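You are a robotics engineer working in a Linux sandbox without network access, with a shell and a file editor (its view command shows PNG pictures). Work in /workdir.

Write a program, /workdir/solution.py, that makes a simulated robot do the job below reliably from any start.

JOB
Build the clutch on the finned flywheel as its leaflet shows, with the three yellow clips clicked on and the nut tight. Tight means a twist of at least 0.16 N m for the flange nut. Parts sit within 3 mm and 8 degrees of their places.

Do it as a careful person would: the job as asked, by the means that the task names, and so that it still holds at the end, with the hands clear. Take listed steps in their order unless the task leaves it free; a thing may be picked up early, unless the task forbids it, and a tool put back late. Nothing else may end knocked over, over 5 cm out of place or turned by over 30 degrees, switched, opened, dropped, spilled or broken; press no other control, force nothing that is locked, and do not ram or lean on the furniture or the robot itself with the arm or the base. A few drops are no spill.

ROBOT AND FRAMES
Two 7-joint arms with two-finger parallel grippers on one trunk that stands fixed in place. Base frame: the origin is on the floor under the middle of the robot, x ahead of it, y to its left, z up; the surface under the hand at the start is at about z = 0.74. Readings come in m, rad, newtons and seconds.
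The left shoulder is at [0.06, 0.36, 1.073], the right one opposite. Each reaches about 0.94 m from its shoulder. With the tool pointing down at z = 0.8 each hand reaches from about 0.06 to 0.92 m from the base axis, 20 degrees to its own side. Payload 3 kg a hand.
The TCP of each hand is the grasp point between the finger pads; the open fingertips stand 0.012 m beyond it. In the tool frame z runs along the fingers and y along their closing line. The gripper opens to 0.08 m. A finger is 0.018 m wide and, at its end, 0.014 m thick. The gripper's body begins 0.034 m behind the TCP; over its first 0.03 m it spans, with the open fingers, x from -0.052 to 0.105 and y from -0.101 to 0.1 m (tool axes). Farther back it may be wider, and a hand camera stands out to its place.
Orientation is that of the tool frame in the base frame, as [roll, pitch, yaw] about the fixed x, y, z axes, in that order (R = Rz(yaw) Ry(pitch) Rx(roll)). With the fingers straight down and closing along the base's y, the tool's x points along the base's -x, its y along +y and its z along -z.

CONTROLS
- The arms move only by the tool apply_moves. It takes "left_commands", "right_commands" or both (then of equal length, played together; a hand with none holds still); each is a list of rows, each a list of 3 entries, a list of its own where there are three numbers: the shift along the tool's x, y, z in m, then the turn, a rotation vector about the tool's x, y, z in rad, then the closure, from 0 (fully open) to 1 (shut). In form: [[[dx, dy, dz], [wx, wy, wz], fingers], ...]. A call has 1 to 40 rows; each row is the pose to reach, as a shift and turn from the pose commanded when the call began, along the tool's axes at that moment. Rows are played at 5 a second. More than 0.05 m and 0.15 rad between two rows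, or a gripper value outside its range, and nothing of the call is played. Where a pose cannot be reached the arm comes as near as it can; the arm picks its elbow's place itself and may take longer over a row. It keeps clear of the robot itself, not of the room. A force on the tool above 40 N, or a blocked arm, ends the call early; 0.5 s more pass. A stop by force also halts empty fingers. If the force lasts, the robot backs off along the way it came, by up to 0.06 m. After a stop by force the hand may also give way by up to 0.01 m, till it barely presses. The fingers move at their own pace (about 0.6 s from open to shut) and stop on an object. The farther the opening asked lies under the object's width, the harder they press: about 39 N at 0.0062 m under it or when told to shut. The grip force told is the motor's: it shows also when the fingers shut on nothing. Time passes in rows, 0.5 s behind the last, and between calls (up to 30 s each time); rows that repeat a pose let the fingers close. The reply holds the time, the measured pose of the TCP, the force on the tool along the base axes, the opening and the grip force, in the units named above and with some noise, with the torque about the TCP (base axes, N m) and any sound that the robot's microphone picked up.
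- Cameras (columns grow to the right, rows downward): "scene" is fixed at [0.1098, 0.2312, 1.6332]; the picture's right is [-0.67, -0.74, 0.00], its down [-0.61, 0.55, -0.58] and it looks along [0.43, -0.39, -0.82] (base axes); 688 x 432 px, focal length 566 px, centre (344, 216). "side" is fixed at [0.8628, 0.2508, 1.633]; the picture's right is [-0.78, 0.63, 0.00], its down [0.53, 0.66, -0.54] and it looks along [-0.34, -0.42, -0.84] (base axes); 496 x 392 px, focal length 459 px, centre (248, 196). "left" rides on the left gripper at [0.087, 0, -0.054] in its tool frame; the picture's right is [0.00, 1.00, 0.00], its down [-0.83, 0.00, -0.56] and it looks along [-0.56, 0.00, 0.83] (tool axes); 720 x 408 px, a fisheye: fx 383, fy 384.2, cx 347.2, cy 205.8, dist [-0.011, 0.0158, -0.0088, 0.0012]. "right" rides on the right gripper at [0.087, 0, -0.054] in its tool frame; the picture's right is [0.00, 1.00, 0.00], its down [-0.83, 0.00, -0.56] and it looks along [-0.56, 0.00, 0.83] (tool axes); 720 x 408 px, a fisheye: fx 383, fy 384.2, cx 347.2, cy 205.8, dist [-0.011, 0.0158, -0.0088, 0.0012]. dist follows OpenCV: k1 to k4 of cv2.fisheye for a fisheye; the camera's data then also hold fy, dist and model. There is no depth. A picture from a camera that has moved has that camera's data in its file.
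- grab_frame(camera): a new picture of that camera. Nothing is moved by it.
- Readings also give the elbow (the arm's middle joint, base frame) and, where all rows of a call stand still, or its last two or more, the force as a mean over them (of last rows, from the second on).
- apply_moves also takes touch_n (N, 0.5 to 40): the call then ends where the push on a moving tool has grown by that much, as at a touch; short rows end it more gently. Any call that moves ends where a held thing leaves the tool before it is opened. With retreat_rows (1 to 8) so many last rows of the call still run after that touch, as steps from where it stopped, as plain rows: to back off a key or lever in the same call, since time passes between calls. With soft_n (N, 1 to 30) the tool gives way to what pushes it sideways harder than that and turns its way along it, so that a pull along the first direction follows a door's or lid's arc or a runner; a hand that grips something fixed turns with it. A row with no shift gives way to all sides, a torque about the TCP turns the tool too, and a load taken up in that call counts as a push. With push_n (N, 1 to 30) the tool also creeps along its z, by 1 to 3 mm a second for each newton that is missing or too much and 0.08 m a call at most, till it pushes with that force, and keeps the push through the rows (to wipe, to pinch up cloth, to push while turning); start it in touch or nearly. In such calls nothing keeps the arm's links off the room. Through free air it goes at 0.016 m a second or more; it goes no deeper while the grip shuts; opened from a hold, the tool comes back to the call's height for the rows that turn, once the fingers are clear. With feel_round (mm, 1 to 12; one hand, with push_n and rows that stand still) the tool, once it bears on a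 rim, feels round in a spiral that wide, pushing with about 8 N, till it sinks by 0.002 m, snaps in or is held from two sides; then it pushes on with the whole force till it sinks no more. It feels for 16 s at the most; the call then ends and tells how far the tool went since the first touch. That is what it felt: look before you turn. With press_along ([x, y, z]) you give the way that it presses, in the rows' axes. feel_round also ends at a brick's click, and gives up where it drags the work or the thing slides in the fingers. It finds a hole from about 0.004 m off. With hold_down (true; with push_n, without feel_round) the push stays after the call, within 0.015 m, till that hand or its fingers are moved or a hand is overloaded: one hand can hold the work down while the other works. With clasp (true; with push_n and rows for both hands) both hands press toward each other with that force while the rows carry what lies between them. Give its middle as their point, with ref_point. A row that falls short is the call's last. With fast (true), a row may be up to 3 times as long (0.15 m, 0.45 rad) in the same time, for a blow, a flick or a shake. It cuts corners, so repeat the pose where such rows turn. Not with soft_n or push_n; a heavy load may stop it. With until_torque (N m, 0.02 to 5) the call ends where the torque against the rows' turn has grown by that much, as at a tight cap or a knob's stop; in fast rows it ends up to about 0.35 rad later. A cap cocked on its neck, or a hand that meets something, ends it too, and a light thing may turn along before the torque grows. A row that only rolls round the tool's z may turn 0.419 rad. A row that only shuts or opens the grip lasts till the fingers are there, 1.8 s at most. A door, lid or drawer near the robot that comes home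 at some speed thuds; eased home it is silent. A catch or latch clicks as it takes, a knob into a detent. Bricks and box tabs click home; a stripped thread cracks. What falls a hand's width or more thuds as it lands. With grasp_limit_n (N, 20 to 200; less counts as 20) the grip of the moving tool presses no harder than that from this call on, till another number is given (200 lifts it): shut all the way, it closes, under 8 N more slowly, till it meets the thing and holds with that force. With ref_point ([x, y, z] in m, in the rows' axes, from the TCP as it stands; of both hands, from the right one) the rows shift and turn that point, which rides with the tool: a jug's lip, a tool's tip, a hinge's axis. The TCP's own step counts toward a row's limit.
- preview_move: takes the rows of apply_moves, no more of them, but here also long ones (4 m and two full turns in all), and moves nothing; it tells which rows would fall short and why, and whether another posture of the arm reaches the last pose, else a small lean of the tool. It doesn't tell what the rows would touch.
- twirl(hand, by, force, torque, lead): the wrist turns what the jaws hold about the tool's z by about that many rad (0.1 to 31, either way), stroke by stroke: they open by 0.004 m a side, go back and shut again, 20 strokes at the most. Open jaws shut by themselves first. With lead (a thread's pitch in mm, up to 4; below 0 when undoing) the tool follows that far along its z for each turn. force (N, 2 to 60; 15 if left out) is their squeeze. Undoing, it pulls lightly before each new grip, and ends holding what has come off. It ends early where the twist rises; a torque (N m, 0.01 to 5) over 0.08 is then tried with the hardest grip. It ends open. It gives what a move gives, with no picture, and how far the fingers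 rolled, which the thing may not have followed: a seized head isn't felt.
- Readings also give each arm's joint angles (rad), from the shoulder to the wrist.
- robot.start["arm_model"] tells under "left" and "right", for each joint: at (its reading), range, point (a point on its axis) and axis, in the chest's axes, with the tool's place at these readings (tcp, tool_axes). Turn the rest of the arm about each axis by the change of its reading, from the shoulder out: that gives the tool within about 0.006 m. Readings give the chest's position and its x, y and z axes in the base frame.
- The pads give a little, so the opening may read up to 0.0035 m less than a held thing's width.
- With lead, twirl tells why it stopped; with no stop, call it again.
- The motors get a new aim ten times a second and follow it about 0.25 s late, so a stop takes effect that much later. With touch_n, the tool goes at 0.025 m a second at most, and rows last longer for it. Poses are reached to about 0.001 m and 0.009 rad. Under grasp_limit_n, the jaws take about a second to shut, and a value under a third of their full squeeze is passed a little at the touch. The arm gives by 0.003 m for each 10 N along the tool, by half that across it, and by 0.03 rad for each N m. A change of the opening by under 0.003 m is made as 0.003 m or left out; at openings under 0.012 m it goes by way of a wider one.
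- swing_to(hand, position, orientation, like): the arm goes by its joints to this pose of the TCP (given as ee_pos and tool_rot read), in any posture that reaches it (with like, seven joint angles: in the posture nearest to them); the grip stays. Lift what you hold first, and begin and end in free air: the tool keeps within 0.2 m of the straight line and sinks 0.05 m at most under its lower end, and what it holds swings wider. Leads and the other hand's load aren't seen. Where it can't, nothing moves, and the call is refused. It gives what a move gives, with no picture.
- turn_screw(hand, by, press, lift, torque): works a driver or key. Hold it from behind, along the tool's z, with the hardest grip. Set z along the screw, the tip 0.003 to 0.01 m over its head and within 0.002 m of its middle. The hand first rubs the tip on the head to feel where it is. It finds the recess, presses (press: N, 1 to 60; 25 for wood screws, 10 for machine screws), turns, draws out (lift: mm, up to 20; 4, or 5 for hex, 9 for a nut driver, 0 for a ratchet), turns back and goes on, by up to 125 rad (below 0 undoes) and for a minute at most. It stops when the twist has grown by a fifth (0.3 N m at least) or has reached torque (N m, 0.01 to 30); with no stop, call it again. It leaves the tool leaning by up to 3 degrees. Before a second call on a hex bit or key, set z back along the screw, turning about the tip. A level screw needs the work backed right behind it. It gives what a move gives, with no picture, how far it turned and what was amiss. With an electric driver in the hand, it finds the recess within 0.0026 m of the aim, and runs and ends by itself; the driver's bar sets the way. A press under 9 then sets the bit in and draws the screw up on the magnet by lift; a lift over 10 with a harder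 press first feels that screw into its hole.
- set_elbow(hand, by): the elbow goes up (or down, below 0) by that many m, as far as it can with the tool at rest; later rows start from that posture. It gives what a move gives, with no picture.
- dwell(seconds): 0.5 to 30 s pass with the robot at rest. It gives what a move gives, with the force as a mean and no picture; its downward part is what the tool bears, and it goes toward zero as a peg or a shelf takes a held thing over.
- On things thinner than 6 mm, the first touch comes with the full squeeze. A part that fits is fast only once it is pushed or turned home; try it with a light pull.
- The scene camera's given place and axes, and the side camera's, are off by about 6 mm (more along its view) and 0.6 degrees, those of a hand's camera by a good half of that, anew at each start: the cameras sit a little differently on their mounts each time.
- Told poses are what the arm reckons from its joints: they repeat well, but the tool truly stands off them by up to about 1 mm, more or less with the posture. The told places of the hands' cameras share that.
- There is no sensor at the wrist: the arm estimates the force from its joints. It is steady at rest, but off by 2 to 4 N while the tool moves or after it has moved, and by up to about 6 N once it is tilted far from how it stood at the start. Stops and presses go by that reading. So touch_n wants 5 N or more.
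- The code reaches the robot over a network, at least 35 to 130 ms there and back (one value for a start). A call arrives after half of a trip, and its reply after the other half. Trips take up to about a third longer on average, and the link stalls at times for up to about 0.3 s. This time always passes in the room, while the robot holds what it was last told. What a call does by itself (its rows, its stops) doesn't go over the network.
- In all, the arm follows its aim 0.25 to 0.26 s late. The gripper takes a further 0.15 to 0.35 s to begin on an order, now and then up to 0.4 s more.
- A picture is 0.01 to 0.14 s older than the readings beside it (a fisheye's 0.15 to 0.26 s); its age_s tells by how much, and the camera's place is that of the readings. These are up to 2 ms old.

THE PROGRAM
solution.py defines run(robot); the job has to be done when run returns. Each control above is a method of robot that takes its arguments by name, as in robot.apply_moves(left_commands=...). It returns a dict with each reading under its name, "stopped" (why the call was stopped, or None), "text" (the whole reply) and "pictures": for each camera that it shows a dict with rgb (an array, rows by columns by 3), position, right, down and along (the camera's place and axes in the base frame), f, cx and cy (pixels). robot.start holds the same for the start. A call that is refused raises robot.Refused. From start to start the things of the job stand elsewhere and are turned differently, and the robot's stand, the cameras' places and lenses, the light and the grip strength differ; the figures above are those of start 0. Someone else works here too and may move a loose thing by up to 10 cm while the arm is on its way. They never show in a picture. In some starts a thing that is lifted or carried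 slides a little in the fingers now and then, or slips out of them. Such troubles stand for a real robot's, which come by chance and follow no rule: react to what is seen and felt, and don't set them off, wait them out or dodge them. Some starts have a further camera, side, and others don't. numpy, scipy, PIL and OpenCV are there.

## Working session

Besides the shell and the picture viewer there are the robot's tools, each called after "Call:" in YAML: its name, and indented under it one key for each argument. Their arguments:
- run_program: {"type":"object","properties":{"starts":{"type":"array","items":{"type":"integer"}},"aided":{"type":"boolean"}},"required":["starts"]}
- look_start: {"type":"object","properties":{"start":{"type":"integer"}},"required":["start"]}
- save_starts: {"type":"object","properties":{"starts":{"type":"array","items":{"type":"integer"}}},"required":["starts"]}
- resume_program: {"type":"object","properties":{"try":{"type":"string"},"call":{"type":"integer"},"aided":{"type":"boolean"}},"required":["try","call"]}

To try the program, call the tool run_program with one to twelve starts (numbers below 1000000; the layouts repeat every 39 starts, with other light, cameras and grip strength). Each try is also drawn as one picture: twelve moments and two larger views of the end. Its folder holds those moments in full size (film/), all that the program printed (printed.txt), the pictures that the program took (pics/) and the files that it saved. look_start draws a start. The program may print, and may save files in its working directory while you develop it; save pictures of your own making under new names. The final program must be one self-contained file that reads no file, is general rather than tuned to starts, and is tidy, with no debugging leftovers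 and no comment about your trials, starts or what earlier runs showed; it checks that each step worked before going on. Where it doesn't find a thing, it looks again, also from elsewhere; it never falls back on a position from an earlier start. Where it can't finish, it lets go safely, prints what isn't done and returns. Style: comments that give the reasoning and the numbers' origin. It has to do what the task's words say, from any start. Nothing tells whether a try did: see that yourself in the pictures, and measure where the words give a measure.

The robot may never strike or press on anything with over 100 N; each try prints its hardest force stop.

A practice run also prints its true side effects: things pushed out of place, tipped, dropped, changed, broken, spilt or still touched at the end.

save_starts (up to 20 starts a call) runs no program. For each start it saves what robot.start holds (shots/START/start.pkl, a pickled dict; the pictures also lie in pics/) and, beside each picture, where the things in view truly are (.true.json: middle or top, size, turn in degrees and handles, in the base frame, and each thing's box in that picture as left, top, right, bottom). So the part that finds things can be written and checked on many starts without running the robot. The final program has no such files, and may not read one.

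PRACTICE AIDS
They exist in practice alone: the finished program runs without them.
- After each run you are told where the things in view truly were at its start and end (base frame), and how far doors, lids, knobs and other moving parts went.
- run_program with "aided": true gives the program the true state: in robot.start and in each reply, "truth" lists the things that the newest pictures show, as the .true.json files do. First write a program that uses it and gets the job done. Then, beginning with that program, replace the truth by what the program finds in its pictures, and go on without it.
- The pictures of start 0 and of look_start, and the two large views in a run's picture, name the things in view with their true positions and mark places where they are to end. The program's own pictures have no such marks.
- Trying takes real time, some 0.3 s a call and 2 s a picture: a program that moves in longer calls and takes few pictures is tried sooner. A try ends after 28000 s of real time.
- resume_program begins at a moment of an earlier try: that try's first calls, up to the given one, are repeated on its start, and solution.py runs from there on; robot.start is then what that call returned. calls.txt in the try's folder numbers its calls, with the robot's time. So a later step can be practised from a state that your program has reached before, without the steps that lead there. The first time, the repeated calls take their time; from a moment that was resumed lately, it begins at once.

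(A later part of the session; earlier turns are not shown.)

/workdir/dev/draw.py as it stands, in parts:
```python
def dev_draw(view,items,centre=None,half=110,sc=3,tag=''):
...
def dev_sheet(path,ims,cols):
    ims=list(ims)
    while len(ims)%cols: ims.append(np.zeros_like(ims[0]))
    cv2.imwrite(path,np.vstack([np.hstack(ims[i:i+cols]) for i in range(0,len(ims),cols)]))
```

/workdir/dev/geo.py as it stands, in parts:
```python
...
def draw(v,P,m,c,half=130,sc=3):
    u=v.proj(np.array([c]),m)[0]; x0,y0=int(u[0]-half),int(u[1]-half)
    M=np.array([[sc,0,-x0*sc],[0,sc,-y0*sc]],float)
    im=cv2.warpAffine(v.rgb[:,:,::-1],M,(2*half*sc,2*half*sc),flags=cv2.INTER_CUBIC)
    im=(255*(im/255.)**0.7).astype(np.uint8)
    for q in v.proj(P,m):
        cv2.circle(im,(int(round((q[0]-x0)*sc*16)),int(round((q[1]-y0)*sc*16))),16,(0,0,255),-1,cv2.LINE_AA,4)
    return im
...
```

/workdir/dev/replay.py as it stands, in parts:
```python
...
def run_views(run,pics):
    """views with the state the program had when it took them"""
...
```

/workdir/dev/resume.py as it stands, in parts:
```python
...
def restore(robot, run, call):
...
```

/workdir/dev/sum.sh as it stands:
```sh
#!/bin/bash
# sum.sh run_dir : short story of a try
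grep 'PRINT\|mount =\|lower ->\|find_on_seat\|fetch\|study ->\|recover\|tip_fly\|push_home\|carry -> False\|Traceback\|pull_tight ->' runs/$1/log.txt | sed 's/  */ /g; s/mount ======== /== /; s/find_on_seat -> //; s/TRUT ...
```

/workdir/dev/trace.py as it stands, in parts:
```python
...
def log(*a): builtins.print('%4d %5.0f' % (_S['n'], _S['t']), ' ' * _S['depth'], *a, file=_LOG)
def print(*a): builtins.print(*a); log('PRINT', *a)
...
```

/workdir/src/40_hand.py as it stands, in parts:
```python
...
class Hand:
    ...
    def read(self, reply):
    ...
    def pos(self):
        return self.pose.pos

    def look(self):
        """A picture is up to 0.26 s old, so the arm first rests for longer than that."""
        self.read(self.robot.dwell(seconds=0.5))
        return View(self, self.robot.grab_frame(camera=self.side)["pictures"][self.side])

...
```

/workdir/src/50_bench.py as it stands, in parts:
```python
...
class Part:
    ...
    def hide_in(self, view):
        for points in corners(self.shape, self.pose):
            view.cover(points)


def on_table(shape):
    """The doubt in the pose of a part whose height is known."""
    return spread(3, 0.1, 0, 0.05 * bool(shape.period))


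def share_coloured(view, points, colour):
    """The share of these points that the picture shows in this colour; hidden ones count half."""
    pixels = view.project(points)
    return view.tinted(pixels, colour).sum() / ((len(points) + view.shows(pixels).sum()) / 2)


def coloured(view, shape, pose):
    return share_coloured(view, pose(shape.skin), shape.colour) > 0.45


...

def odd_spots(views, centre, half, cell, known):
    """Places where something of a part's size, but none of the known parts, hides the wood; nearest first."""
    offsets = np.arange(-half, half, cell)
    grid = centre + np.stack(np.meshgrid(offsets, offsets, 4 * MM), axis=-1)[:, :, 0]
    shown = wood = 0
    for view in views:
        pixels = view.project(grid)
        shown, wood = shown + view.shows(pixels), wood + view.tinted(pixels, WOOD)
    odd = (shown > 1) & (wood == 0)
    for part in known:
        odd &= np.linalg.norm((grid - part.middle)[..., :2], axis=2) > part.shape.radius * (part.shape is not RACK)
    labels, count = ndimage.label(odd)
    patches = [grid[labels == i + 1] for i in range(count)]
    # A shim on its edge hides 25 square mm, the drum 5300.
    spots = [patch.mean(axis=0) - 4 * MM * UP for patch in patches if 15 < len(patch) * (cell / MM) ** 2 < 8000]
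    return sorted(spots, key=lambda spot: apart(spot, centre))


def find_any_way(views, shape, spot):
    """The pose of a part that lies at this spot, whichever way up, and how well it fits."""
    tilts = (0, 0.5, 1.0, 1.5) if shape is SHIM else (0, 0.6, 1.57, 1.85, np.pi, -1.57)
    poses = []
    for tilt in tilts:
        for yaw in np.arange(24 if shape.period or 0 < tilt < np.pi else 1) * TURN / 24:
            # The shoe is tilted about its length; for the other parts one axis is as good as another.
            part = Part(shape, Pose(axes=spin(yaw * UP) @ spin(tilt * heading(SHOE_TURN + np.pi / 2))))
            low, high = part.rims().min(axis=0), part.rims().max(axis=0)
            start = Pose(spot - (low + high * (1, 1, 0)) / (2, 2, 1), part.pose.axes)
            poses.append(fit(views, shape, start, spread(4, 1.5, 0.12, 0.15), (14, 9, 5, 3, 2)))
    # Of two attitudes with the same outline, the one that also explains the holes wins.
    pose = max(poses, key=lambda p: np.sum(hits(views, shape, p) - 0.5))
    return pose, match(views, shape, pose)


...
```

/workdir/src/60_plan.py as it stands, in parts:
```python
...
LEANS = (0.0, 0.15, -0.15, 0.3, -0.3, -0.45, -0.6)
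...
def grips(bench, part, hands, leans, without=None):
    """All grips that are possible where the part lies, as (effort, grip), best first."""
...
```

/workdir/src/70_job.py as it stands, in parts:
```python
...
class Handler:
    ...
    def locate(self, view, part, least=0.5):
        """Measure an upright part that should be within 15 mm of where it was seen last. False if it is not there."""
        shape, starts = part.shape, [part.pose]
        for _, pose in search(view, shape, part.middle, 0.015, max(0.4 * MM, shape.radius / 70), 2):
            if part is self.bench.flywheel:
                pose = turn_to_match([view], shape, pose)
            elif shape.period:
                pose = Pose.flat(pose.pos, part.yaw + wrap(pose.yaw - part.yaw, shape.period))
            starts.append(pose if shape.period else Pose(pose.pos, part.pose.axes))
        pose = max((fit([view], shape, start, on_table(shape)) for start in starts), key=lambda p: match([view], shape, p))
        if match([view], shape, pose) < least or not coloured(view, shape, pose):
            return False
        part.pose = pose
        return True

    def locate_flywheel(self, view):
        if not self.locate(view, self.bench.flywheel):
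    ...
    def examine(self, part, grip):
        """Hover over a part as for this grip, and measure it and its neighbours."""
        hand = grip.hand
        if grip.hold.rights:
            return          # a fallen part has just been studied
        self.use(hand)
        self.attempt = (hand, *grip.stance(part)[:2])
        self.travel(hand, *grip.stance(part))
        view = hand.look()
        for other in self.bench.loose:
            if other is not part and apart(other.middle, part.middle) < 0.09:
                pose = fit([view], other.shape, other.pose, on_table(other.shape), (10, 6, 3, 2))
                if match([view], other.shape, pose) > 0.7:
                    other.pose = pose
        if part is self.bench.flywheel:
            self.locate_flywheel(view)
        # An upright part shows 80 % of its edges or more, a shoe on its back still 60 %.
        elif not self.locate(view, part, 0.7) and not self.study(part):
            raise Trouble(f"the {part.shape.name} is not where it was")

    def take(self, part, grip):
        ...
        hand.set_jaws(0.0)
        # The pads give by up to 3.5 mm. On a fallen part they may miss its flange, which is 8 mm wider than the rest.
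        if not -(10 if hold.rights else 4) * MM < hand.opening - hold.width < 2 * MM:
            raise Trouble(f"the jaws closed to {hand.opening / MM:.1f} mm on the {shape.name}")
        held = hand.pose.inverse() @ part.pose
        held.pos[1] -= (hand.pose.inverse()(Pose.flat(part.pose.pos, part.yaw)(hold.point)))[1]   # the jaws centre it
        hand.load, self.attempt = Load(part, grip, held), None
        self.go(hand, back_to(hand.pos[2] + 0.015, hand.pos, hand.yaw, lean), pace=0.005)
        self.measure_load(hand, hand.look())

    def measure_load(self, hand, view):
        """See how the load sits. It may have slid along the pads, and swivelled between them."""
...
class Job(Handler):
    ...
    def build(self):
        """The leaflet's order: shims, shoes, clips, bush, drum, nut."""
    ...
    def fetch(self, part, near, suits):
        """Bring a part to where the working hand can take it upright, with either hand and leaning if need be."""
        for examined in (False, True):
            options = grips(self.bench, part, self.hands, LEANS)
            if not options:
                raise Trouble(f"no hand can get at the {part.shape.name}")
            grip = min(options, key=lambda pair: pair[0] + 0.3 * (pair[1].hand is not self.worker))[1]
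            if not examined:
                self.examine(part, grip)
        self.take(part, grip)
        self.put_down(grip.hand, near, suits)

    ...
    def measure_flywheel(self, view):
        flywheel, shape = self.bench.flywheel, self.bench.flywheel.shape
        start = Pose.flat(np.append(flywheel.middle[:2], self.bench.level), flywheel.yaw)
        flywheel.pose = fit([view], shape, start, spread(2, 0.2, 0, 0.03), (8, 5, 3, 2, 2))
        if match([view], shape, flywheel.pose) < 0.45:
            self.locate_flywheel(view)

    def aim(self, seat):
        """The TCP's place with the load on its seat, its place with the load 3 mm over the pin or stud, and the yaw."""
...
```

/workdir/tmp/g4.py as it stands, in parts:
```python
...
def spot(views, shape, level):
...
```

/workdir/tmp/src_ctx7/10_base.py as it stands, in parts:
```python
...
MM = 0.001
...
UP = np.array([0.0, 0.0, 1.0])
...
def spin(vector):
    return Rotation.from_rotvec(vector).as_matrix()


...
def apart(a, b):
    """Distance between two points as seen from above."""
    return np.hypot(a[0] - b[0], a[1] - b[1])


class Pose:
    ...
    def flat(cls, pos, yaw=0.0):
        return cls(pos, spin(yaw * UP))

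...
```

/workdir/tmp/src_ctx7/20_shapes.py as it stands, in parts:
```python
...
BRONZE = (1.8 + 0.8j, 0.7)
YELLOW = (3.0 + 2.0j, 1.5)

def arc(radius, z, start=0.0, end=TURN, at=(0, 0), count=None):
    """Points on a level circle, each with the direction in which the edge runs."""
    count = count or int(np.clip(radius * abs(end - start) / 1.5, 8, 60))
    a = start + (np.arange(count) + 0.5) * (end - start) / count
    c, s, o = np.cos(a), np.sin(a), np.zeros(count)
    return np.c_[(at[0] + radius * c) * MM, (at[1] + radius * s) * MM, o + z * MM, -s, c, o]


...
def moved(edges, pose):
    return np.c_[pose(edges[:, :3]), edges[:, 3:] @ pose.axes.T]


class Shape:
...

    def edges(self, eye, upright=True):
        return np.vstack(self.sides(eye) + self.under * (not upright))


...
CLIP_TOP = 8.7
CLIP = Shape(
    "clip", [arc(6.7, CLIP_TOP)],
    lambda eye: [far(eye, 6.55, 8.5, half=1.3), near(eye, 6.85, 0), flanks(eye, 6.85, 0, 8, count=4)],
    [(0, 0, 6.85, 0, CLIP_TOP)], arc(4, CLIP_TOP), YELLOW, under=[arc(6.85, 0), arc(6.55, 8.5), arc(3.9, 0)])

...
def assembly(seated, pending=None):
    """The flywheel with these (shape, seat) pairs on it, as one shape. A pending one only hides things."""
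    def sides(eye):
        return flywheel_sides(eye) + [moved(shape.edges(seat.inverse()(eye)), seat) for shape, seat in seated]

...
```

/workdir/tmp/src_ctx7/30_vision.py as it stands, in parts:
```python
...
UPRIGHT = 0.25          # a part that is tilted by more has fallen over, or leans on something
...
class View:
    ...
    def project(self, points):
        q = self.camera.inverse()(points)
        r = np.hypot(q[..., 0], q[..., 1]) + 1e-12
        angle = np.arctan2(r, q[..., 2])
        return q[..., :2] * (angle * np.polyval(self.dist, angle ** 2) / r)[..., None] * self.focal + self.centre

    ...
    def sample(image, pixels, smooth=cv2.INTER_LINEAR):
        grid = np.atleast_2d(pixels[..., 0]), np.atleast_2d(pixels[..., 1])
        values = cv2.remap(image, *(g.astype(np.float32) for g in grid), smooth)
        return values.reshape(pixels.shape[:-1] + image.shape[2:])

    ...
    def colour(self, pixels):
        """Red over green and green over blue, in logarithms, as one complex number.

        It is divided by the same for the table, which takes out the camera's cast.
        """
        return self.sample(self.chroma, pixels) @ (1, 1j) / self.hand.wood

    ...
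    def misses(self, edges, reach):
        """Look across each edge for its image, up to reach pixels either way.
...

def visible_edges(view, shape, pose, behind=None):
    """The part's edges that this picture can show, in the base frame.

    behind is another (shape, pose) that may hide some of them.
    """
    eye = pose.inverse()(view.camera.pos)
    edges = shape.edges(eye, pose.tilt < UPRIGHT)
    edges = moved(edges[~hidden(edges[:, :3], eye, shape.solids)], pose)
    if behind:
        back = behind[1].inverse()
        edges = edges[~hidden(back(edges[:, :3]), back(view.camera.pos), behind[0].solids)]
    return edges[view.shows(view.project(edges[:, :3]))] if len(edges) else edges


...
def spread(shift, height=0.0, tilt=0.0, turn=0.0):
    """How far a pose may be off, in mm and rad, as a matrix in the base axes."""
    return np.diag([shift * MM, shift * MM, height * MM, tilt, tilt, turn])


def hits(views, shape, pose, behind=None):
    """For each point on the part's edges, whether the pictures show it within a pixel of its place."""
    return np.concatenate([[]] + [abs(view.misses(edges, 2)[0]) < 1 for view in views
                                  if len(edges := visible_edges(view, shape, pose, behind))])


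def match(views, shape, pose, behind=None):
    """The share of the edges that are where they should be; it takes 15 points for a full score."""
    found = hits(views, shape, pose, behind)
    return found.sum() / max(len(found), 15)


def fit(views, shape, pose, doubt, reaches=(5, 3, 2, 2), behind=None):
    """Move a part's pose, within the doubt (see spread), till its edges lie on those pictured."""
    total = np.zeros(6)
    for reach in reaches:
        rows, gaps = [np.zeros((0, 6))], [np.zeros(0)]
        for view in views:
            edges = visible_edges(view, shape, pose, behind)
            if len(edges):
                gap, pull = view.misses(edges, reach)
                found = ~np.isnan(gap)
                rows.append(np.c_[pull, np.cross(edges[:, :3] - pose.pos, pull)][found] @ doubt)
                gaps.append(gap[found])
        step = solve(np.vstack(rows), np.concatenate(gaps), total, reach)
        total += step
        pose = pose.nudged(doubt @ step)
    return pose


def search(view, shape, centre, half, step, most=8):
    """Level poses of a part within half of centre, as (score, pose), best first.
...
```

```bash
cd /workdir; grep -n -B8 -A6 "force" runs/034_start39/log.txt | grep -v "touch_n\|truth new" | cut -c1-200 | head -5; awk '{ if ($0 ~ /F \[/) { match($0, /F \[[^]]*\]/); s=substr($0,RSTART+3,RLENGTH-4); split(s,a,","); if (a[3]>33 || a[3]<-15 || a[1]>15 || a[1]<-15|| a[2]>15 || a[2]<-15) print } }' runs/034_start39/log.txt | cut -c1-220; echo; dev/sum.sh 034_start40 | head -40
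```

```text
55-  62    78    look -> pic 19 yaw 1.57 lean -0.00 elbow [ 0.27 -0.22  1.28]
56-  62    78    locate -> True shim [593.2  11.    6. ] y0.0 t0.00 m1.00 TRUTH-est [1. 0. 0.] tilt 0
57-  62    78   take shim [593.2  11.    6. ] y0.0 t0.00 right yaw 1.57 lean 0.00 feel 1
58-  63    80    . r [592.8  11.4  96.5] o21.5 F [-1.1, 0.6, 0.3] Tz 0.2 e-219  
59-  64    82    . r [593.4  11.2  48.1] o21.5 F [0.7, 1.3, 0.9] Tz 0.14 e-209  

 59 71 == shim
 91 105 lower -> -0.7
 97 113 PRINT Setback 1: the flywheel is not where it was.
 143 164 fetch flywheel
 168 193 shim [-0. 0. -0.5] y-0.0 t0.00 m0.96 T[-0. 0. 1.] tilt 0
 168 193 == shim
 203 228 lower -> -0.3
 208 233 shim [-0.5 -0.1 -0.7] y0.0 t0.00 m0.88 T[ 0. -1. 1.] tilt 0
 208 233 == shim
 231 260 lower -> -0.0
 237 266 shim [ 0.2 -0.5 0.1] y0.0 t0.00 m0.96 T[ 0. -0. 0.] tilt 0
 237 266 == shoe
 269 302 lower -> -0.4
 274 307 shoe [0.2 0.2 0.9] y0.5 t0.01 m0.93 T[ 1. -1. -0.] tilt 0
 274 307 == shoe
 274 307 fetch shoe
 291 329 == shoe
 315 356 lower -> -0.1
 320 361 shoe [-0.1 -0.1 1.2] y0.5 t0.01 m0.93 T[ 0. 2. -1.] tilt 0
 320 361 == shoe
 320 361 fetch shoe
 338 388 == shoe
 366 425 lower -> -0.0
 372 432 shoe [ 0.2 -0.2 1.2] y0.7 t0.01 m0.93 T[-1. -1. -0.] tilt 0
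 372 432 == clip
 396 461 lower -> 1.6
 403 470 clip [ 0.3 -0.1 0.3] y-0.0 t0.00 m0.93 T[-0. -0. -0.] tilt 0
 403 470 == clip
 416 492 study -> True [ 598.5 -217.6 7.5] y-116.0 t3.13 m0.74 T[-0. -0. 1.] tilt 0
 416 492 fetch clip
 431 514 == clip
 457 545 lower -> 5.7
 460 548 lower -> 5.9
 463 550 lower -> 6.0
 463 550 PRINT Setback 2: the clip would not go on.
 512 607 == clip
 541 636 lower -> 5.8
 545 639 lower -> 5.9
 548 642 lower -> 5.9
 548 642 PRINT Setback 3: the clip would not go on.
```

```bash
cd /workdir && grep -n "stopped" runs/034_start39/log.txt | grep -v touch_n | cut -c1-260; echo; sed -n '/^  91 /,/^  98 /p' runs/034_start40/log.txt | cut -c1-200; echo; sed -n '/^ 403 .*mount/,/^ 432 /p' runs/034_start40/log.txt | cut -c1-170; ls runs/034_start40 runs/034_start39
```

```text
175: 149   180    . r [ 541.4 -140.6   23.1] o0.0 F [1.1, 0.5, 0.3] Tz -0.06 e-267  ['stopped in row 3 (right hand): the held thing left the tool; the commanded pose is now the measured one']
587: 465   581   . r [ 432.2 -134.3   58.8] o32.8 F [-0.2, 1.8, 0.3] Tz 0.06 e-316 {'push_n': 28} ['stopped in row 11 (right hand): the force on the tool passed its limit at 40 N (the readings are from after th']
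716: 566   746     . r [ 433.  -136.3   79.1] o18.3 F [0.4, 0.1, 0.7] Tz 0.1 e-297 {'push_n': 15, 'until_torque': 0.3} ['stopped in row 12 (right hand): the torque grew by the amount asked; the commanded pose is now the measured on']

  91   105    . r [642.3 -82.3  44.3] o15.8 F [0.4, 0.7, 1.4] Tz 0.03 e-127 {'touch_n': 6} 
  91   105   lower -> -0.7
  92   107   . r [642.4 -82.5  44.5] o23.8 F [0.2, 0.8, -0.5] Tz 0.02 e-126  
  93   108   . r [642.5 -82.9  96.4] o23.8 F [-0.2, -0.6, -2.6] Tz -0.18 e-138  
  93   108   make_sure shim
  94   110    . r [ 509.9 -159.8  110.7] o23.8 F [0.2, 0.1, -0.6] Tz -0.16 e-297 swing 
  95   112    . r [ 661.3 -118.8  109.6] o23.8 F [-2.1, -1.2, -0.7] Tz 0.12 e-266 swing 
  97   113         truth new finned flywheel [0.564, -0.161, 0.776] -95.0 0
  97   113         truth new copper shim [0.553, -0.137, 0.761] 24.0 0
  97   113         truth new pivot clip [0.511, -0.181, 0.744] -176.0 0
  97   113     look -> pic 27 yaw -1.11 lean -0.00 elbow [ 0.28 -0.27  1.29]
  97   113      locate -> False flywheel [ 653.9 -104.9    0. ] y117.0 t0.00 m0.03 TRUTH-est [-90. -56.  -0.] tilt 0
  97   113  PRINT Setback 1: the flywheel is not where it was.
  97   113  prepare 
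  97   113   survey 
  98   116    . r [ 379.9 -359.7  310.1] o23.8 F [2.4, -0.3, -1.3] Tz -0.07 e-360 swing 

 403   470  mount ======== clip
 403   470   examine clip [ 598.6 -217.6    0. ] y0.0 t0.00 right yaw 1.83 lean 0.00 feel 0
 404   476    . r [ 598.3 -217.8   96.5] o20.8 F [-0.4, 1.5, -0.5] Tz -0.09 e-312 swing 
 406   476    look -> pic 100 yaw 1.83 lean 0.00 elbow [ 0.26 -0.31  1.33]
 406   476    locate -> False clip [ 598.6 -217.6    0. ] y0.0 t0.00 m0.93 TRUTH-est [-1. -0. -0.] tilt 0
 406   476    study clip [ 598.6 -217.6    0. ] y0.0 t0.00
 407   479     . r [ 598.3 -217.7   96.5] o79.9 F [-0.6, 1.3, -0.1] Tz -0.08 e-312  
 408   483     . r [ 598.3 -217.3  109.6] o79.9 F [0.8, -0.2, 1.1] Tz -0.1 e-306 swing 
 410   484     look -> pic 101 yaw -1.05 lean 0.00 elbow [ 0.25 -0.31  1.34]
 411   487     . r [ 598.4 -217.5  110. ] o79.9 F [-0.3, 0.1, 0.0] Tz -0.19 e-312 swing 
 413   488     look -> pic 102 yaw 0.26 lean -0.00 elbow [ 0.25 -0.31  1.34]
 414   491     . r [ 598.5 -217.5  109.9] o79.9 F [-0.9, 0.6, 0.0] Tz -0.2 e-315 swing 
 416   492     look -> pic 103 yaw 1.57 lean -0.00 elbow [ 0.25 -0.32  1.34]
 416   492    study -> True [ 598.5 -217.6    7.5] y-116.0 t3.13 m0.74 TRUTH-est [-0. -0.  1.] tilt 0
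 416   492   fetch clip
 416   492    examine clip [ 598.5 -217.6    7.5] y-116.0 t3.13 right yaw 2.09 lean 0.40 feel 0
 416   492    take clip [ 598.5 -217.6    7.5] y-116.0 t3.13 right yaw 2.09 lean 0.40 feel 0
 417   495     . r [ 598.5 -217.4  109.9] o23.1 F [-1.1, 1.1, 0.2] Tz -0.21 e-315  
 418   498     . r [ 615.7 -247.1   96.3] o23.1 F [-0.1, 1.3, -0.8] Tz -0.12 e-333 swing 
 419   499     . r [ 604.6 -228.7   46.7] o23.1 F [-1.4, -1.3, -0.3] Tz -0.2 e-327  
 421   500     look -> pic 104 yaw 2.09 lean 0.40 elbow [ 0.3  -0.33  1.29]
 422   500     . r [ 602.9 -224.2   38.4] o23.1 F [-1.6, -1.2, -0.4] Tz -0.13 e-326  
 423   502     . r [ 598.2 -217.5   16.5] o23.1 F [0.0, -0.7, -0.8] Tz -0.06 e-323 {'touch_n': 8} 
 424   504     . r [ 598.2 -217.5   16.6] o12.9 F [0.2, -0.6, -0.6] Tz -0.06 e-323  
 425   505     . r [ 601.5 -223.    31.5] o12.9 F [-1.1, 0.5, -3.5] Tz -0.25 e-326  
 427   506         truth new pivot clip [0.601, -0.223, 0.759] -58.0 0
 427   506     look -> pic 105 yaw 2.09 lean 0.40 elbow [ 0.31 -0.33  1.28]
 427   506     load clip [4.3 0.1 5.6] shift [ 1.3  0.1 -2.9] tilt 2.98 m0.78 TRUTH-est [-1.  1. -1.] tilt 0
 427   506    put_down clip
 428   509      . r [ 476.2 -105.1   28.3] o12.9 F [1.7, -0.2, 1.3] Tz -0.18 e-86  
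 428   509     carry -> True
 429   511     . r [ 476.7 -103.6   17.8] o12.9 F [1.2, -0.1, 1.1] Tz -0.1 e-81 {'touch_n': 6} 
 430   512     . r [ 476.7 -103.5   17.8] o23.8 F [1.3, 0.0, 1.2] Tz -0.11 e-81  
 431   514     . r [434.1 -30.3  96.4] o23.8 F [2.0, -1.0, 1.1] Tz -0.32 e-114  
 431   514  mount ======== clip
 431   514   examine clip [ 480. -110.    0.] y0.0 t0.00 right yaw -0.26 lean 0.00 feel 0
 432   518    . r [ 509.9 -159.8   97. ] o23.8 F [-0.9, 0.9, -1.8] Tz -0.2 e-292 swing 
runs/034_start39:
calls.txt
film
film.png
log.txt
map.npz
pics
printed.txt
solution.py
views.jsonl

runs/034_start40:
calls.txt
film
film.png
log.txt
map.npz
pics
printed.txt
solution.py
views.jsonl
```

```bash
cd /workdir && cat dev/replay.py dev/draw.py | head -60; grep -n "locate -> .* clip\|load clip" runs/034_start40/log.txt | head -14 | cut -c1-140; grep "look ->" runs/034_start40/log.txt | sed -n '106,112p' | cut -c1-60; for r in 39 46 48 40; do grep -o " e-[0-9]*" runs/034_start$r/log.txt | tr -d ' e' | sort -n | head -1; done; sed -n '/^ 463 /,/^ 467 /p' runs/034_start39/log.txt | cut -c1-150
```

```text
exec(open('/workdir/dev/load.py').read())
SH={s.name:s for s in (FLYWHEEL,SHIM,SHOE,CLIP,BUSH,DRUM,NUT,RACK)}
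_P=lambda p: Pose(p[0],np.array(p[1]))
def run_views(run,pics):
    """views with the state the program had when it took them"""
    rows={d['pic']:d for d in map(json.loads,open(run+'/views.jsonl'))}
    pngs=[p for p in sorted(glob.glob(run+'/pics/*.png'),key=lambda p:int(os.path.basename(p).split('_')[0])) if not os.path.basename(p).startswith('000_')]
    out=[]
    for n in (pics if pics is not None else rows):
        d=rows[n]; h=FakeHand(d); h.mount=_P(d['mount']); h.pose=_P(d['pose']); h.wood=d['wood'] and complex(*d['wood'])
        v=View(h,read_pic(pngs[n-1])); v.d=d; v.name=str(n)
        v.seated=[(SH[s],_P(p)) for s,p in d['seated']]; v.fw=d['fw'] and _P(d['fw']); v.loose=[Part(SH[s],_P(p)) for s,p in d['loose']]
        v.load=d['load'] and (SH[d['load'][0]],v.tool@_P(d['load'][1])); v.rack=d['rack'] and Part(RACK,_P(d['rack'])); out.append(v)
    return out
def dev_draw(view,items,centre=None,half=110,sc=3,tag=''):
    rgb=np.clip(np.exp(view.image)-12,0,255)
    im=(255*(rgb[:,:,::-1]/255.)**0.7).astype(np.uint8)
    if centre is None: x0=y0=0; W,H=im.shape[1]*sc,im.shape[0]*sc
    else:
        u=view.project(np.array([centre]))[0]; x0,y0=int(u[0]-half),int(u[1]-half); W=H=2*half*sc
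    im=cv2.warpAffine(im,np.array([[sc,0,-x0*sc],[0,sc,-y0*sc]],float),(int(W),int(H)),flags=cv2.INTER_CUBIC)
    for it in items:
        e=it if isinstance(it,np.ndarray) else visible_edges(view,*it)
        if not len(e): continue
        g=view.misses(e,2)[0]
        for q,gg in zip(view.project(e[:,:3]),g):
            cv2.circle(im,(int(round((q[0]-x0)*sc*16)),int(round((q[1]-y0)*sc*16))),16,(0,255,0) if abs(gg)<1 else (0,0,255),-1,cv2.LINE_AA,4)
    cv2.putText(im,tag,(3,14),0,0.5,(0,255,255),1)
    return im
def dev_sheet(path,ims,cols):
    ims=list(ims)
    while len(ims)%cols: ims.append(np.zeros_like(ims[0]))
    cv2.imwrite(path,np.vstack([np.hstack(ims[i:i+cols]) for i in range(0,len(ims),cols)]))
465: 375   438    locate -> True clip [ 510.2 -181.1    0. ] y-0.0 t0.00 m0.97 TRUTH-est [-0.  0. -0.] tilt 0
476: 385   449    load clip [ 0.6 -0.1 13.9] shift [-0.4 -0.1 -0.4] tilt 0.01 m1.00 TRUTH-est [-0. -0.  0.] tilt 1
480: 388   453   load clip [ 0.7 -0.  13.8] shift [ 0.  0. -0.] tilt 0.01 m1.00 TRUTH-est [ 0.  0. -0.] tilt 1
484: 391   455    load clip [ 0.8 -0.1 13.7] shift [ 0.1 -0.  -0.1] tilt 0.00 m1.00 TRUTH-est [-0. -0. -1.] tilt 0
489: 395   458    load clip [ 0.9 -0.1 13.7] shift [ 0.  0. -0.] tilt 0.00 m1.00 TRUTH-est [ 0.  0. -1.] tilt 1
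507: 406   476    locate -> False clip [ 598.6 -217.6    0. ] y0.0 t0.00 m0.93 TRUTH-est [-1. -0. -0.] tilt 0
530: 427   506     load clip [4.3 0.1 5.6] shift [ 1.3  0.1 -2.9] tilt 2.98 m0.78 TRUTH-est [-1.  1. -1.] tilt 0
544: 436   523    locate -> True clip [477.5 -97.2   0. ] y0.0 t0.00 m1.00 TRUTH-est [-0.  0.  1.] tilt 180
556: 447   534    load clip [ 0.2 -0.1 13.6] shift [-0.3 -0.1 -0.4] tilt 0.00 m1.00 TRUTH-est [-1.  0. -0.] tilt 180
560: 450   538   load clip [ 0.  -0.1 13.8] shift [-0.1  0.   0.2] tilt 0.01 m1.00 TRUTH-est [-1. -1.  0.] tilt 179
564: 453   541    load clip [ 0.2 -0.  13.7] shift [ 0.2  0.  -0.1] tilt 0.01 m1.00 TRUTH-est [ 0. -1. -0.] tilt 180
568: 456   543    load clip [ 0.2 -0.  13.7] shift [-0.  0. -0.] tilt 0.01 m1.00 TRUTH-est [-0. -1.  0.] tilt 180
575: 459   546    load clip [ 0.3 -0.1 13.6] shift [ 0.2 -0.1 -0.1] tilt 0.01 m1.00 TRUTH-est [-0. -1. -0.] tilt 180
582: 462   548    load clip [ 0.4 -0.1 13.5] shift [ 0.1 -0.  -0.1] tilt 0.00 m1.00 TRUTH-est [-0. -1. -0.] tilt 180
 436   523    look -> pic 106 yaw -0.26 lean 0.00 elbow [ 0.
 441   528    look -> pic 107 yaw -0.26 lean 0.00 elbow [ 0.
 447   534    look -> pic 108 yaw -0.26 lean 0.00 elbow [ 0.
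 450   538   look -> pic 109 yaw 1.04 lean 0.00 elbow [ 0.27
 453   541    look -> pic 110 yaw 1.04 lean 0.00 elbow [ 0.2
 456   543    look -> pic 111 yaw 1.04 lean 0.00 elbow [ 0.2
 459   546    look -> pic 112 yaw 1.04 lean -0.00 elbow [ 0.
-381
-367
-367
-395
 463   574    look -> pic 113 yaw 0.54 lean 0.00 elbow [ 0.17 -0.32  1.38]
 463   574    load drum [-0.1 -0.  36.2] shift [-0. -0. -0.] tilt 0.01 m0.92 TRUTH-est [ 1. -0.  0.] tilt 0
 463   574    measure_flywheel -> [ 431.8 -135.2   -0.2] y109.1 t0.00 m0.76
 463   574   line_up -> goal [ 431.7 -135.2   58. ] off [ 0.2  0.1 56.4]
 464   578    . r [ 432.3 -134.9   69.9] o32.8 F [0.3, 0.9, 1.3] Tz 0.01 e-317 {'touch_n': 6} ['stopped in row 16 (right hand): the force on the tool 
 464   578   lower -> 11.9
 465   581   . r [ 432.2 -134.3   58.8] o32.8 F [-0.2, 1.8, 0.3] Tz 0.06 e-316 {'push_n': 28} ['stopped in row 11 (right hand): the force on the tool 
 466   582   . r [ 432.2 -134.3   58.8] o32.8 F [-0.6, 2.0, 0.8] Tz 0.06 e-316  
 467   583   . r [ 432.3 -134.3   58.8] o40.6 F [-0.2, 1.3, 1.0] Tz 0.05 e-316  
```

```bash
cd /workdir && cat > tmp/c1.py <<'EOF'
exec(open('/workdir/dev/replay.py').read()); exec(open('/workdir/dev/draw.py').read())
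vs=run_views('runs/034_start40',[100,101,102,103,106,107,108,109])
ims=[]
for v in vs:
    t=[t for t in v.d['truth'] if 'clip' in t['name']]
    t=min(t,key=lambda t:apart(t['centre'],v.tool.pos)); c=np.array(t['centre'])
    pose=Pose(np.append(c[:2],0.74)) if not v.load else v.load[1]
    pose=fit([v],CLIP,pose,on_table(CLIP))
    px=v.project(pose(CLIP.skin)); print(v.name,t['tilt'],np.round(v.colour(px),1)[:4], share_coloured(v,pose(CLIP.skin),CLIP.colour), np.round(np.exp(v.sample(v.image,px)).mean(0)-12))
    ims.append(dev_draw(v,[],pose((0,0,0.004)),35,4,v.name+' t%d'%t['tilt']))
dev_sheet('tmp/o.png',ims,4)
EOF
python3 tmp/c1.py
```

```text
100 0 [1.8+0.9j 1.8+0.8j 1.8+0.8j 1.8+0.8j] 0.0 [222. 176.  79.]
101 0 [3.7+2.5j 3.7+2.4j 3.7+2.5j 3.7+2.5j] 1.0 [225. 171.  24.]
102 0 [3.3+2.1j 3.2+2.j  3.2+2.j  3.2+2.1j] 1.0 [191. 146.  27.]
103 0 [1.6+0.7j 1.7+0.8j 1.7+0.8j 1.7+0.8j] 0.0 [219. 175.  85.]
106 180 [3.3+2.j  3.7+2.3j 4. +2.5j 4. +2.4j] 1.0 [130.  95.  17.]
107 180 [3.5+2.2j 3.4+2.j  3.6+2.2j 4.1+2.6j] 0.9375 [98. 71. 13.]
108 180 [3.1+1.6j 3.5+2.j  3.3+1.9j 3.9+2.4j] 1.0 [49. 33.  3.]
109 179 [3.5+2.1j 4.1+2.6j 3.9+2.5j 4.1+2.6j] 1.0 [60. 41.  6.]
```

View /workdir/tmp/o.png

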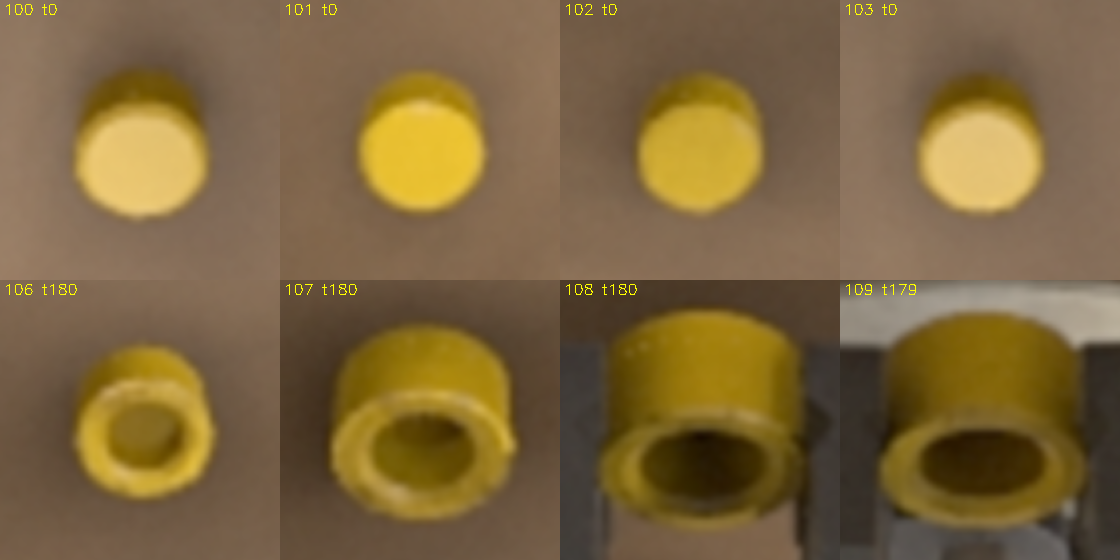

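```bash
cd /workdir && python3 - <<'EOF'
def sub(path, old, new, count=1):
    s = open(path).read()
    assert s.count(old) >= 1, (path, old[:60])
    open(path, 'w').write(s.replace(old, new, count))
sub('src/20_shapes.py', 'YELLOW = (3.0 + 2.0j, 1.5)', 'YELLOW = (2.4 + 1.4j, 1.2)')
sub('src/20_shapes.py', '''    def edges(self, eye, upright=True):
        return np.vstack(self.sides(eye) + self.under * (not upright))
''', '''    def edges(self, eye, every=False):
        return np.vstack(self.sides(eye) + self.under * bool(every))
''')
p='src/30_vision.py'
sub(p, 'def visible_edges(view, shape, pose, behind=None):', 'def visible_edges(view, shape, pose, behind=None, every=False):')
sub(p, 'shape.edges(eye, pose.tilt < UPRIGHT)', 'shape.edges(eye, every or pose.tilt > UPRIGHT)')
sub(p, 'def hits(views, shape, pose, behind=None):', 'def hits(views, shape, pose, behind=None, every=False):')
sub(p, 'if len(edges := visible_edges(view, shape, pose, behind))])', 'if len(edges := visible_edges(view, shape, pose, behind, every))])')
sub(p, '''def fit(views''', '''def evidence(views, shape, pose):
    """Edges found less edges missed. Of two attitudes with the same outline, it favours the one that explains the holes."""
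    return np.sum(2 * hits(views, shape, pose, every=True) - 1)


def fit(views''')
sub('src/50_bench.py', '''    # Of two attitudes with the same outline, the one that also explains the holes wins.
    pose = max(poses, key=lambda p: np.sum(hits(views, shape, p) - 0.5))
''', '''    pose = max(poses, key=lambda p: evidence(views, shape, p))
''')
sub('src/50_bench.py', '''def odd_spots(''', '''def on_its_head(view, clip):
    """A clip has the same outline either way up; only its bore tells."""
    return evidence([view], CLIP, clip @ Pose(CLIP_TOP * MM * UP, spin((np.pi, 0, 0)))) > evidence([view], CLIP, clip)


def odd_spots(''')
sub('src/70_job.py', '''        if match([view], shape, pose) < least or not coloured(view, shape, pose):
            return False
''', '''        # Glare can wash a colour out, so a very good match is believed without it.
        if match([view], shape, pose) < (least if coloured(view, shape, pose) else 0.85):
            return False
        if shape is CLIP and on_its_head(view, pose):
            return False
''')
EOF
cat dev/load.py | head -20; cat > tmp/c2.py <<'EOF'
exec(open('/workdir/dev/replay.py').read()); exec(open('/workdir/dev/draw.py').read())
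import re
for run in ['034_start39','034_start40','034_start46','034_start48']:
    L=open('runs/%s/log.txt'%run).read().split('\n'); pic=0; out=[]; gate=[]
    for i,l in enumerate(L):
        m=re.search(r'look -> pic (\d+)',l)
        if m:
            pic=int(m.group(1))
            if any('carry -> True' in x for x in L[i-4:i]): gate.append(pic)
        if re.search(r'locate -> \w+ clip',l): out.append(pic)
    for v in run_views('runs/'+run,out[:7]):
        t=min([t for t in v.d['truth'] if 'clip' in t['name']],key=lambda t:apart(t['centre'],v.tool.pos))
        pose=fit([v],CLIP,Pose(np.append(t['centre'][:2],v.d['level'])),on_table(CLIP))
        print('t%d: %d/%d'%(t['tilt'],evidence([v],CLIP,pose),evidence([v],CLIP,pose@Pose(CLIP_TOP*MM*UP,spin((np.pi,0,0))))),end='  ')
    print()
    for v in run_views('runs/'+run,gate[:12]):
        Part(*v.load).hide_in(v); sh=assembly(v.seated)
        p=fit([v],sh,v.fw,spread(2,0.2,0,0.03),(8,5,3,2,2)); h=hits([v],sh,p)
        print('%s n%d m%.2f d%.1f/%.1f'%(v.load[0].name,len(h),h.mean(),1000*apart(p.pos,v.fw.pos),np.degrees(p.yaw-v.fw.yaw)),end=' | ')
    print()
vs=run_views('runs/034_start40',[101,102,103]); p,m=find_any_way(vs,CLIP,np.array([0.5985,-0.2176,0.74])); print(p.pos,p.tilt,m)
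EOF
python3 tmp/c2.py
```

```text
import pickle,glob,sys,os,json,time
for f in sorted(glob.glob('/workdir/src/[1-8]*.py'))+['/workdir/dev/draw.py']: exec(compile(open(f).read(),f,'exec'))
np.set_printoptions(suppress=True,linewidth=200,precision=4)
class FakeHand:
    def __init__(s,d): s.told_mount=s.mount=Pose(*map(np.array,d['told'])); s.opening=d['opening']; s.side=d['side']
def load_views(pattern,hands=None):
    hands={} if hands is None else hands; out=[]
    for f in sorted(glob.glob(pattern)):
        d=pickle.load(open(f,'rb')); h=hands.setdefault(d['side'],FakeHand(d)); h.opening=d['opening']
        if 'mount' in d and not hasattr(h,'own'): h.mount=Pose(*d['mount'])
        h.pose=Pose(d['pos'],d['axes'])
        v=View(h,d['pic']); v.name=os.path.basename(f)[:-4]; v.d=d; out.append(v)
    return out
def read_pic(png):
    j=json.load(open(png[:-4]+'.json')); j['rgb']=cv2.imread(png)[:,:,::-1].copy(); return j
def survey_views(run):
    info=json.load(open(run+'/info.json')); pngs=[p for p in sorted(glob.glob(run+'/pics/*.png')) if '000_' not in p]
    hands={}; out=[]
    for d,png in zip(info['views'],pngs):
        new=d['side'] not in hands; h=hands.setdefault(d['side'],FakeHand(d)); h.opening=d['opening']; pic=read_pic(png)
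t0: 49/-21  t0: 47/-12  t0: 43/6  
shim n129 m0.98 d0.5/0.1 | shim n138 m0.95 d0.8/0.0 | shoe n87 m0.95 d1.0/-0.3 | shoe n79 m0.91 d0.7/-0.3 | shoe n130 m0.85 d0.1/0.6 | clip n140 m0.95 d0.8/-0.3 | clip n141 m0.95 d0.6/-0.2 | bush n619 m0.85 d0.9/-0.3 | drum n622 m0.83 d0.6/-0.1 | nut n217 m0.89 d0.6/0.4 | 
t0: 47/10  t0: 47/2  t180: 49/12  t180: 33/14  t180: 49/16  t180: 57/18  t180: 39/14  
shim n134 m0.96 d0.6/-0.7 | shim n146 m0.95 d0.5/0.1 | shim n132 m0.98 d0.1/0.2 | shoe n113 m0.88 d0.5/-0.8 | shoe n114 m0.97 d0.9/-0.3 | shoe n100 m0.94 d0.5/-0.2 | clip n148 m0.95 d0.3/-0.2 | clip n140 m0.92 d0.9/-0.6 | clip n147 m0.91 d0.7/-0.7 | clip n144 m0.97 d0.5/-0.7 | clip n144 m0.97 d0.3/0.1 | clip n147 m0.95 d0.3/-0.8 | 
t0: 47/4  t0: 45/-2  t0: 57/10  
shim n135 m0.97 d0.5/0.3 | shim n147 m0.94 d0.8/-0.2 | shim n147 m0.93 d0.1/0.0 | shim n144 m0.91 d0.6/-0.5 | shoe n128 m0.91 d0.3/0.1 | shoe n172 m0.95 d0.5/-0.4 | shoe n154 m0.89 d0.5/0.3 | clip n172 m0.88 d0.3/-0.2 | clip n181 m0.88 d0.3/-0.2 | clip n177 m0.80 d0.2/0.0 | bush n327 m0.92 d0.9/0.3 | drum n581 m0.85 d0.3/-0.2 | 
t0: 53/6  t0: 43/2  t0: 49/-6  
shim n144 m0.99 d0.1/0.1 | shim n142 m0.92 d0.2/-0.0 | shoe n131 m0.92 d0.1/0.1 | shoe n146 m0.94 d0.7/-0.1 | clip n158 m0.96 d0.3/-0.5 | clip n158 m0.97 d0.2/-0.8 | bush n602 m0.81 d0.9/0.0 | drum n246 m0.84 d0.3/-0.2 | nut n223 m0.74 d0.4/-0.2 | 
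[ 0.5988 -0.217   0.74  ] 0.16006969990286535 0.9111111111111111
```

```bash
cd /workdir && cat > tmp/c2.py <<'EOF'
exec(open('/workdir/dev/replay.py').read()); exec(open('/workdir/dev/draw.py').read())
import re
ims=[]
for run in ['034_start39','034_start40','034_start46','034_start48']:
    L=open('runs/%s/log.txt'%run).read().split('\n'); pic=0; out=[]; gate=[]
    for i,l in enumerate(L):
        m=re.search(r'look -> pic (\d+)',l)
        if m: pic=int(m.group(1))
        if re.search(r'locate -> \w+ clip',l): out.append(pic)
    for v in run_views('runs/'+run,out[:9]):
        t=min([t for t in v.d['truth'] if 'clip' in t['name']],key=lambda t:apart(t['centre'],v.tool.pos))
        pose=fit([v],CLIP,Pose(np.append(t['centre'][:2],v.d['level'])),on_table(CLIP))
        g=lambda r: v.sample(v.image,v.project(pose(arc(r,CLIP_TOP,count=16)[:,:3])))[:,:2].mean(axis=1)
        e=v.misses(moved(arc(3.9,CLIP_TOP),pose),3)[0]
        print('t%d: %.2f %.2f e%.2f/%.1f'%(t['tilt'],np.mean(g(2.8)-g(5.4)),np.median(g(2.8)-g(5.4)),np.mean(~np.isnan(e)),np.nanmean(np.append(e,0))),end='  ')
        if t['tilt']>90 and len(ims)<4: ims.append(dev_draw(v,[visible_edges(v,CLIP,pose@Pose(CLIP_TOP*MM*UP,spin((np.pi,0,0))))],pose((0,0,0.004)),25,5,v.name))
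    print()
dev_sheet('tmp/o.png',ims,4)
EOF
python3 tmp/c2.py
```

```text
t0: 0.01 0.01 e0.00/0.0  t0: 0.01 0.01 e0.00/0.0  t0: 0.02 0.02 e0.00/0.0  
t0: -0.00 -0.00 e0.00/0.0  t0: 0.01 0.01 e0.00/0.0  t180: -0.58 -0.57 e1.00/-0.6  t180: -0.54 -0.58 e1.00/-0.6  t180: -0.54 -0.54 e1.00/-0.9  t180: -0.59 -0.61 e1.00/-1.0  t180: -0.62 -0.64 e1.00/-0.5  t180: -0.69 -0.70 e1.00/-0.6  t180: -0.59 -0.55 e1.00/-0.5  
t0: 0.01 0.02 e0.00/0.0  t0: 0.02 0.02 e0.00/0.0  t0: 0.01 0.01 e0.00/0.0  
t0: 0.02 0.01 e0.00/0.0  t0: 0.02 0.02 e0.00/0.0  t0: 0.02 0.02 e0.00/0.0  
```

View /workdir/tmp/o.png

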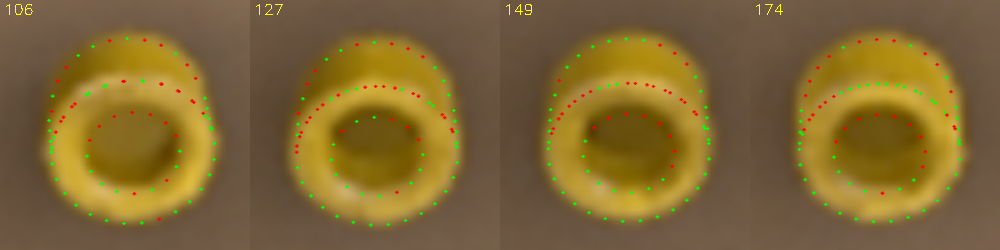

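```bash
cd /workdir && python3 - <<'EOF'
def sub(path, old, new, count=1):
    s = open(path).read()
    assert s.count(old) >= 1, (path, old[:60])
    open(path, 'w').write(s.replace(old, new, count))
sub('src/20_shapes.py', 'arc(6.55, 8.5), arc(3.9, 0)]', 'arc(6.55, 8.5), arc(4.1, 0)]')
s=open('src/50_bench.py').read()
a=s.index('def on_its_head'); b=s.index('def odd_spots(')
s=s[:a]+'''def stand_clip(views, place):
    """The pose of a clip that stands here on one of its ends. Its outline is the same either way; the bore tells."""
    bore = moved(arc(4.1, CLIP_TOP), Pose(place))
    if np.mean([~np.isnan(view.misses(bore, 3)[0]) for view in views]) > 0.6:
        return Pose(place + CLIP_TOP * MM * UP, spin((np.pi, 0, 0)))
    return Pose(place)


'''+s[b:]
s=s.replace('''    pose = max(poses, key=lambda p: evidence(views, shape, p))
    return pose, match(views, shape, pose)
''','''    pose = max(poses, key=lambda p: evidence(views, shape, p))
    merit, foot = match(views, shape, pose), np.append(pose(shape.middle + shape.height / 2 * UP)[:2], spot[2])
    if shape is CLIP and abs(pose.axes[2, 2]) > 0.95:
        return stand_clip(views, foot), merit
    if pose.tilt < UPRIGHT and abs(pose.pos[2] - spot[2]) < 2 * MM:
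        pose = Pose.flat(foot, pose.yaw * bool(shape.period)) @ Pose(-shape.middle)
    return pose, merit
''')
open('src/50_bench.py','w').write(s)
p='src/70_job.py'
sub(p,'''        if shape is CLIP and on_its_head(view, pose):
            return False
        part.pose = pose
''','''        part.pose = stand_clip([view], pose.pos) if shape is CLIP else pose
''')
sub(p,'''            part.pose = pose
            if not part.fallen and abs(pose.pos[2] - bench.level) < 2 * MM:
                part.pose = fit(views, shape, Pose.flat(np.append(pose.pos[:2], bench.level), part.yaw), on_table(shape))
''','''            part.pose = pose
''')
sub(p,'''            self.measure_load(hand, hand.look())
            _, above, yaw = self.aim(seat)
''','''            view = hand.look()
            self.measure_load(hand, view)
            self.measure_flywheel(view)
            _, above, yaw = self.aim(seat)
''')
sub(p,'''        for examined in (False, True):
            options = grips(self.bench, part, self.hands, LEANS)
''','''        for examined in (False, True):
            options = grips(self.bench, part, self.hands, LEANS)
''')
EOF
cat > tmp/res.py <<'EOF'


RUN, CALL = '034_start40', 431
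def _run(robot):
    job = restore(robot, RUN, CALL)
    job.prepare_real = job.prepare; first = [1]
    def prep():
        if first: first.pop()
        else: job.prepare_real()
    job.prepare = prep
    job.build()
EOF
dev/build.sh dev/trace.py dev/resume.py tmp/res.py
```

```text
(no output)
```

Call:
resume_program:
  try: "034_start40"
  call: 431
  aided: true

```text
start 40: the program ran to its end; ended at 1357 s after 703 calls; force stops 0; side effects: none; picture: runs/035_start40/film.png
truly, at the start (base frame, m): finned flywheel middle [0.654, -0.105, 0.776], turned -93.0 degrees; copper shim middle [0.595, 0.086, 0.756], turned -90.0 degrees; clutch shoe middle [0.747, 0.217, 0.746], turned 99.0 degrees; copper shim middle [0.595, 0.055, 0.747], turned -96.0 degrees; clutch shoe middle [0.511, 0.212, 0.746], turned -80.0 degrees; copper shim middle [0.595, -0.006, 0.756], turned -90.0 degrees; clutch shoe middle [0.659, 0.135, 0.746], turned 180.0 degrees; bronze bush middle [0.722, 0.05, 0.756], turned 17.0 degrees; clutch drum middle [0.472, -0.265, 0.76], turned -170.0 degrees; pivot clip middle [0.767, -0.072, 0.744], turned -21.0 degrees; pivot clip middle [0.598, -0.218, 0.744], turned -59.0 degrees; pivot clip middle [0.527, -0.176, 0.744], turned -166.0 degrees; flange nut middle [0.774, -0.212, 0.747], turned 44.0 degrees; valve cap middle [0.595, 0.281, 0.751], turned -90.0 degrees; valve cap middle [0.595, 0.353, 0.751], turned -90.0 degrees; inlet strainer middle [0.68, 0.32, 0.766], turned -90.0 degrees
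truly, at the end (base frame, m): finned flywheel middle [0.581, -0.129, 0.776], turned -90.0 degrees; copper shim middle [0.607, -0.129, 0.761], turned 90.0 degrees; clutch shoe middle [0.599, -0.116, 0.768], turned 0.0 degrees; copper shim middle [0.569, -0.152, 0.761], turned -141.0 degrees; clutch shoe middle [0.585, -0.152, 0.768], turned -121.0 degrees; copper shim middle [0.569, -0.108, 0.761], turned 29.0 degrees; clutch shoe middle [0.56, -0.121, 0.768], turned 120.0 degrees; bronze bush middle [0.584, -0.062, 0.753], turned -6.0 degrees; clutch drum middle [0.472, -0.265, 0.76], turned -170.0 degrees; pivot clip middle [0.607, -0.13, 0.778], turned 159.0 degrees; pivot clip middle [0.569, -0.152, 0.778], turned -77.0 degrees; pivot clip middle [0.569, -0.107, 0.778], turned 106.0 degrees; flange nut middle [0.774, -0.212, 0.747], turned 44.0 degrees; clutch leaflet middle [0.924, -0.12, 0.873], turned -90.0 degrees; valve cap middle [0.595, 0.281, 0.751], turned -90.0 degrees; valve cap middle [0.595, 0.353, 0.751], turned -90.0 degrees
Setback 1: the bush has left the fingers.
Setback 2: no hand can get at the bush.
Setback 3: no hand can get at the bush.
Setback 4: no hand can get at the bush.
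Setback 5: no hand can get at the bush.
Setback 6: no hand can get at the bush.
Setback 7: no hand can get at the bush.
Setback 8: no hand can get at the bush.
Setback 9: no hand can get at the bush.
Setback 10: no hand can get at the bush.
Setback 11: no hand can get at the bush.
Setback 12: no hand can get at the bush.
", line 1543, in build
    self.mount(shape)
    ~~~~~~~~~~^^^^^^^
  File "solution.py", line 1951, in g
    try: r = f(*a, **k)
             ~^^^^^^^^^
  File "solution.py", line 1636, in mount
    return self.fetch(part, self.staging(), lambda p: straight_on(bench, p, hand))
           ~~~~~~~~~~^^^^^^^^^^^^^^^^^^^^^^^^^^^^^^^^^^^^^^^^^^^^^^^^^^^^^^^^^^^^^
  File "solution.py", line 1951, in g
    try: r = f(*a, **k)
             ~^^^^^^^^^
  File "solution.py", line 1612, in fetch
    raise Trouble(f"no hand can get at the {part.shape.name}")
<run_path>.Trouble: no hand can get at the bush
```

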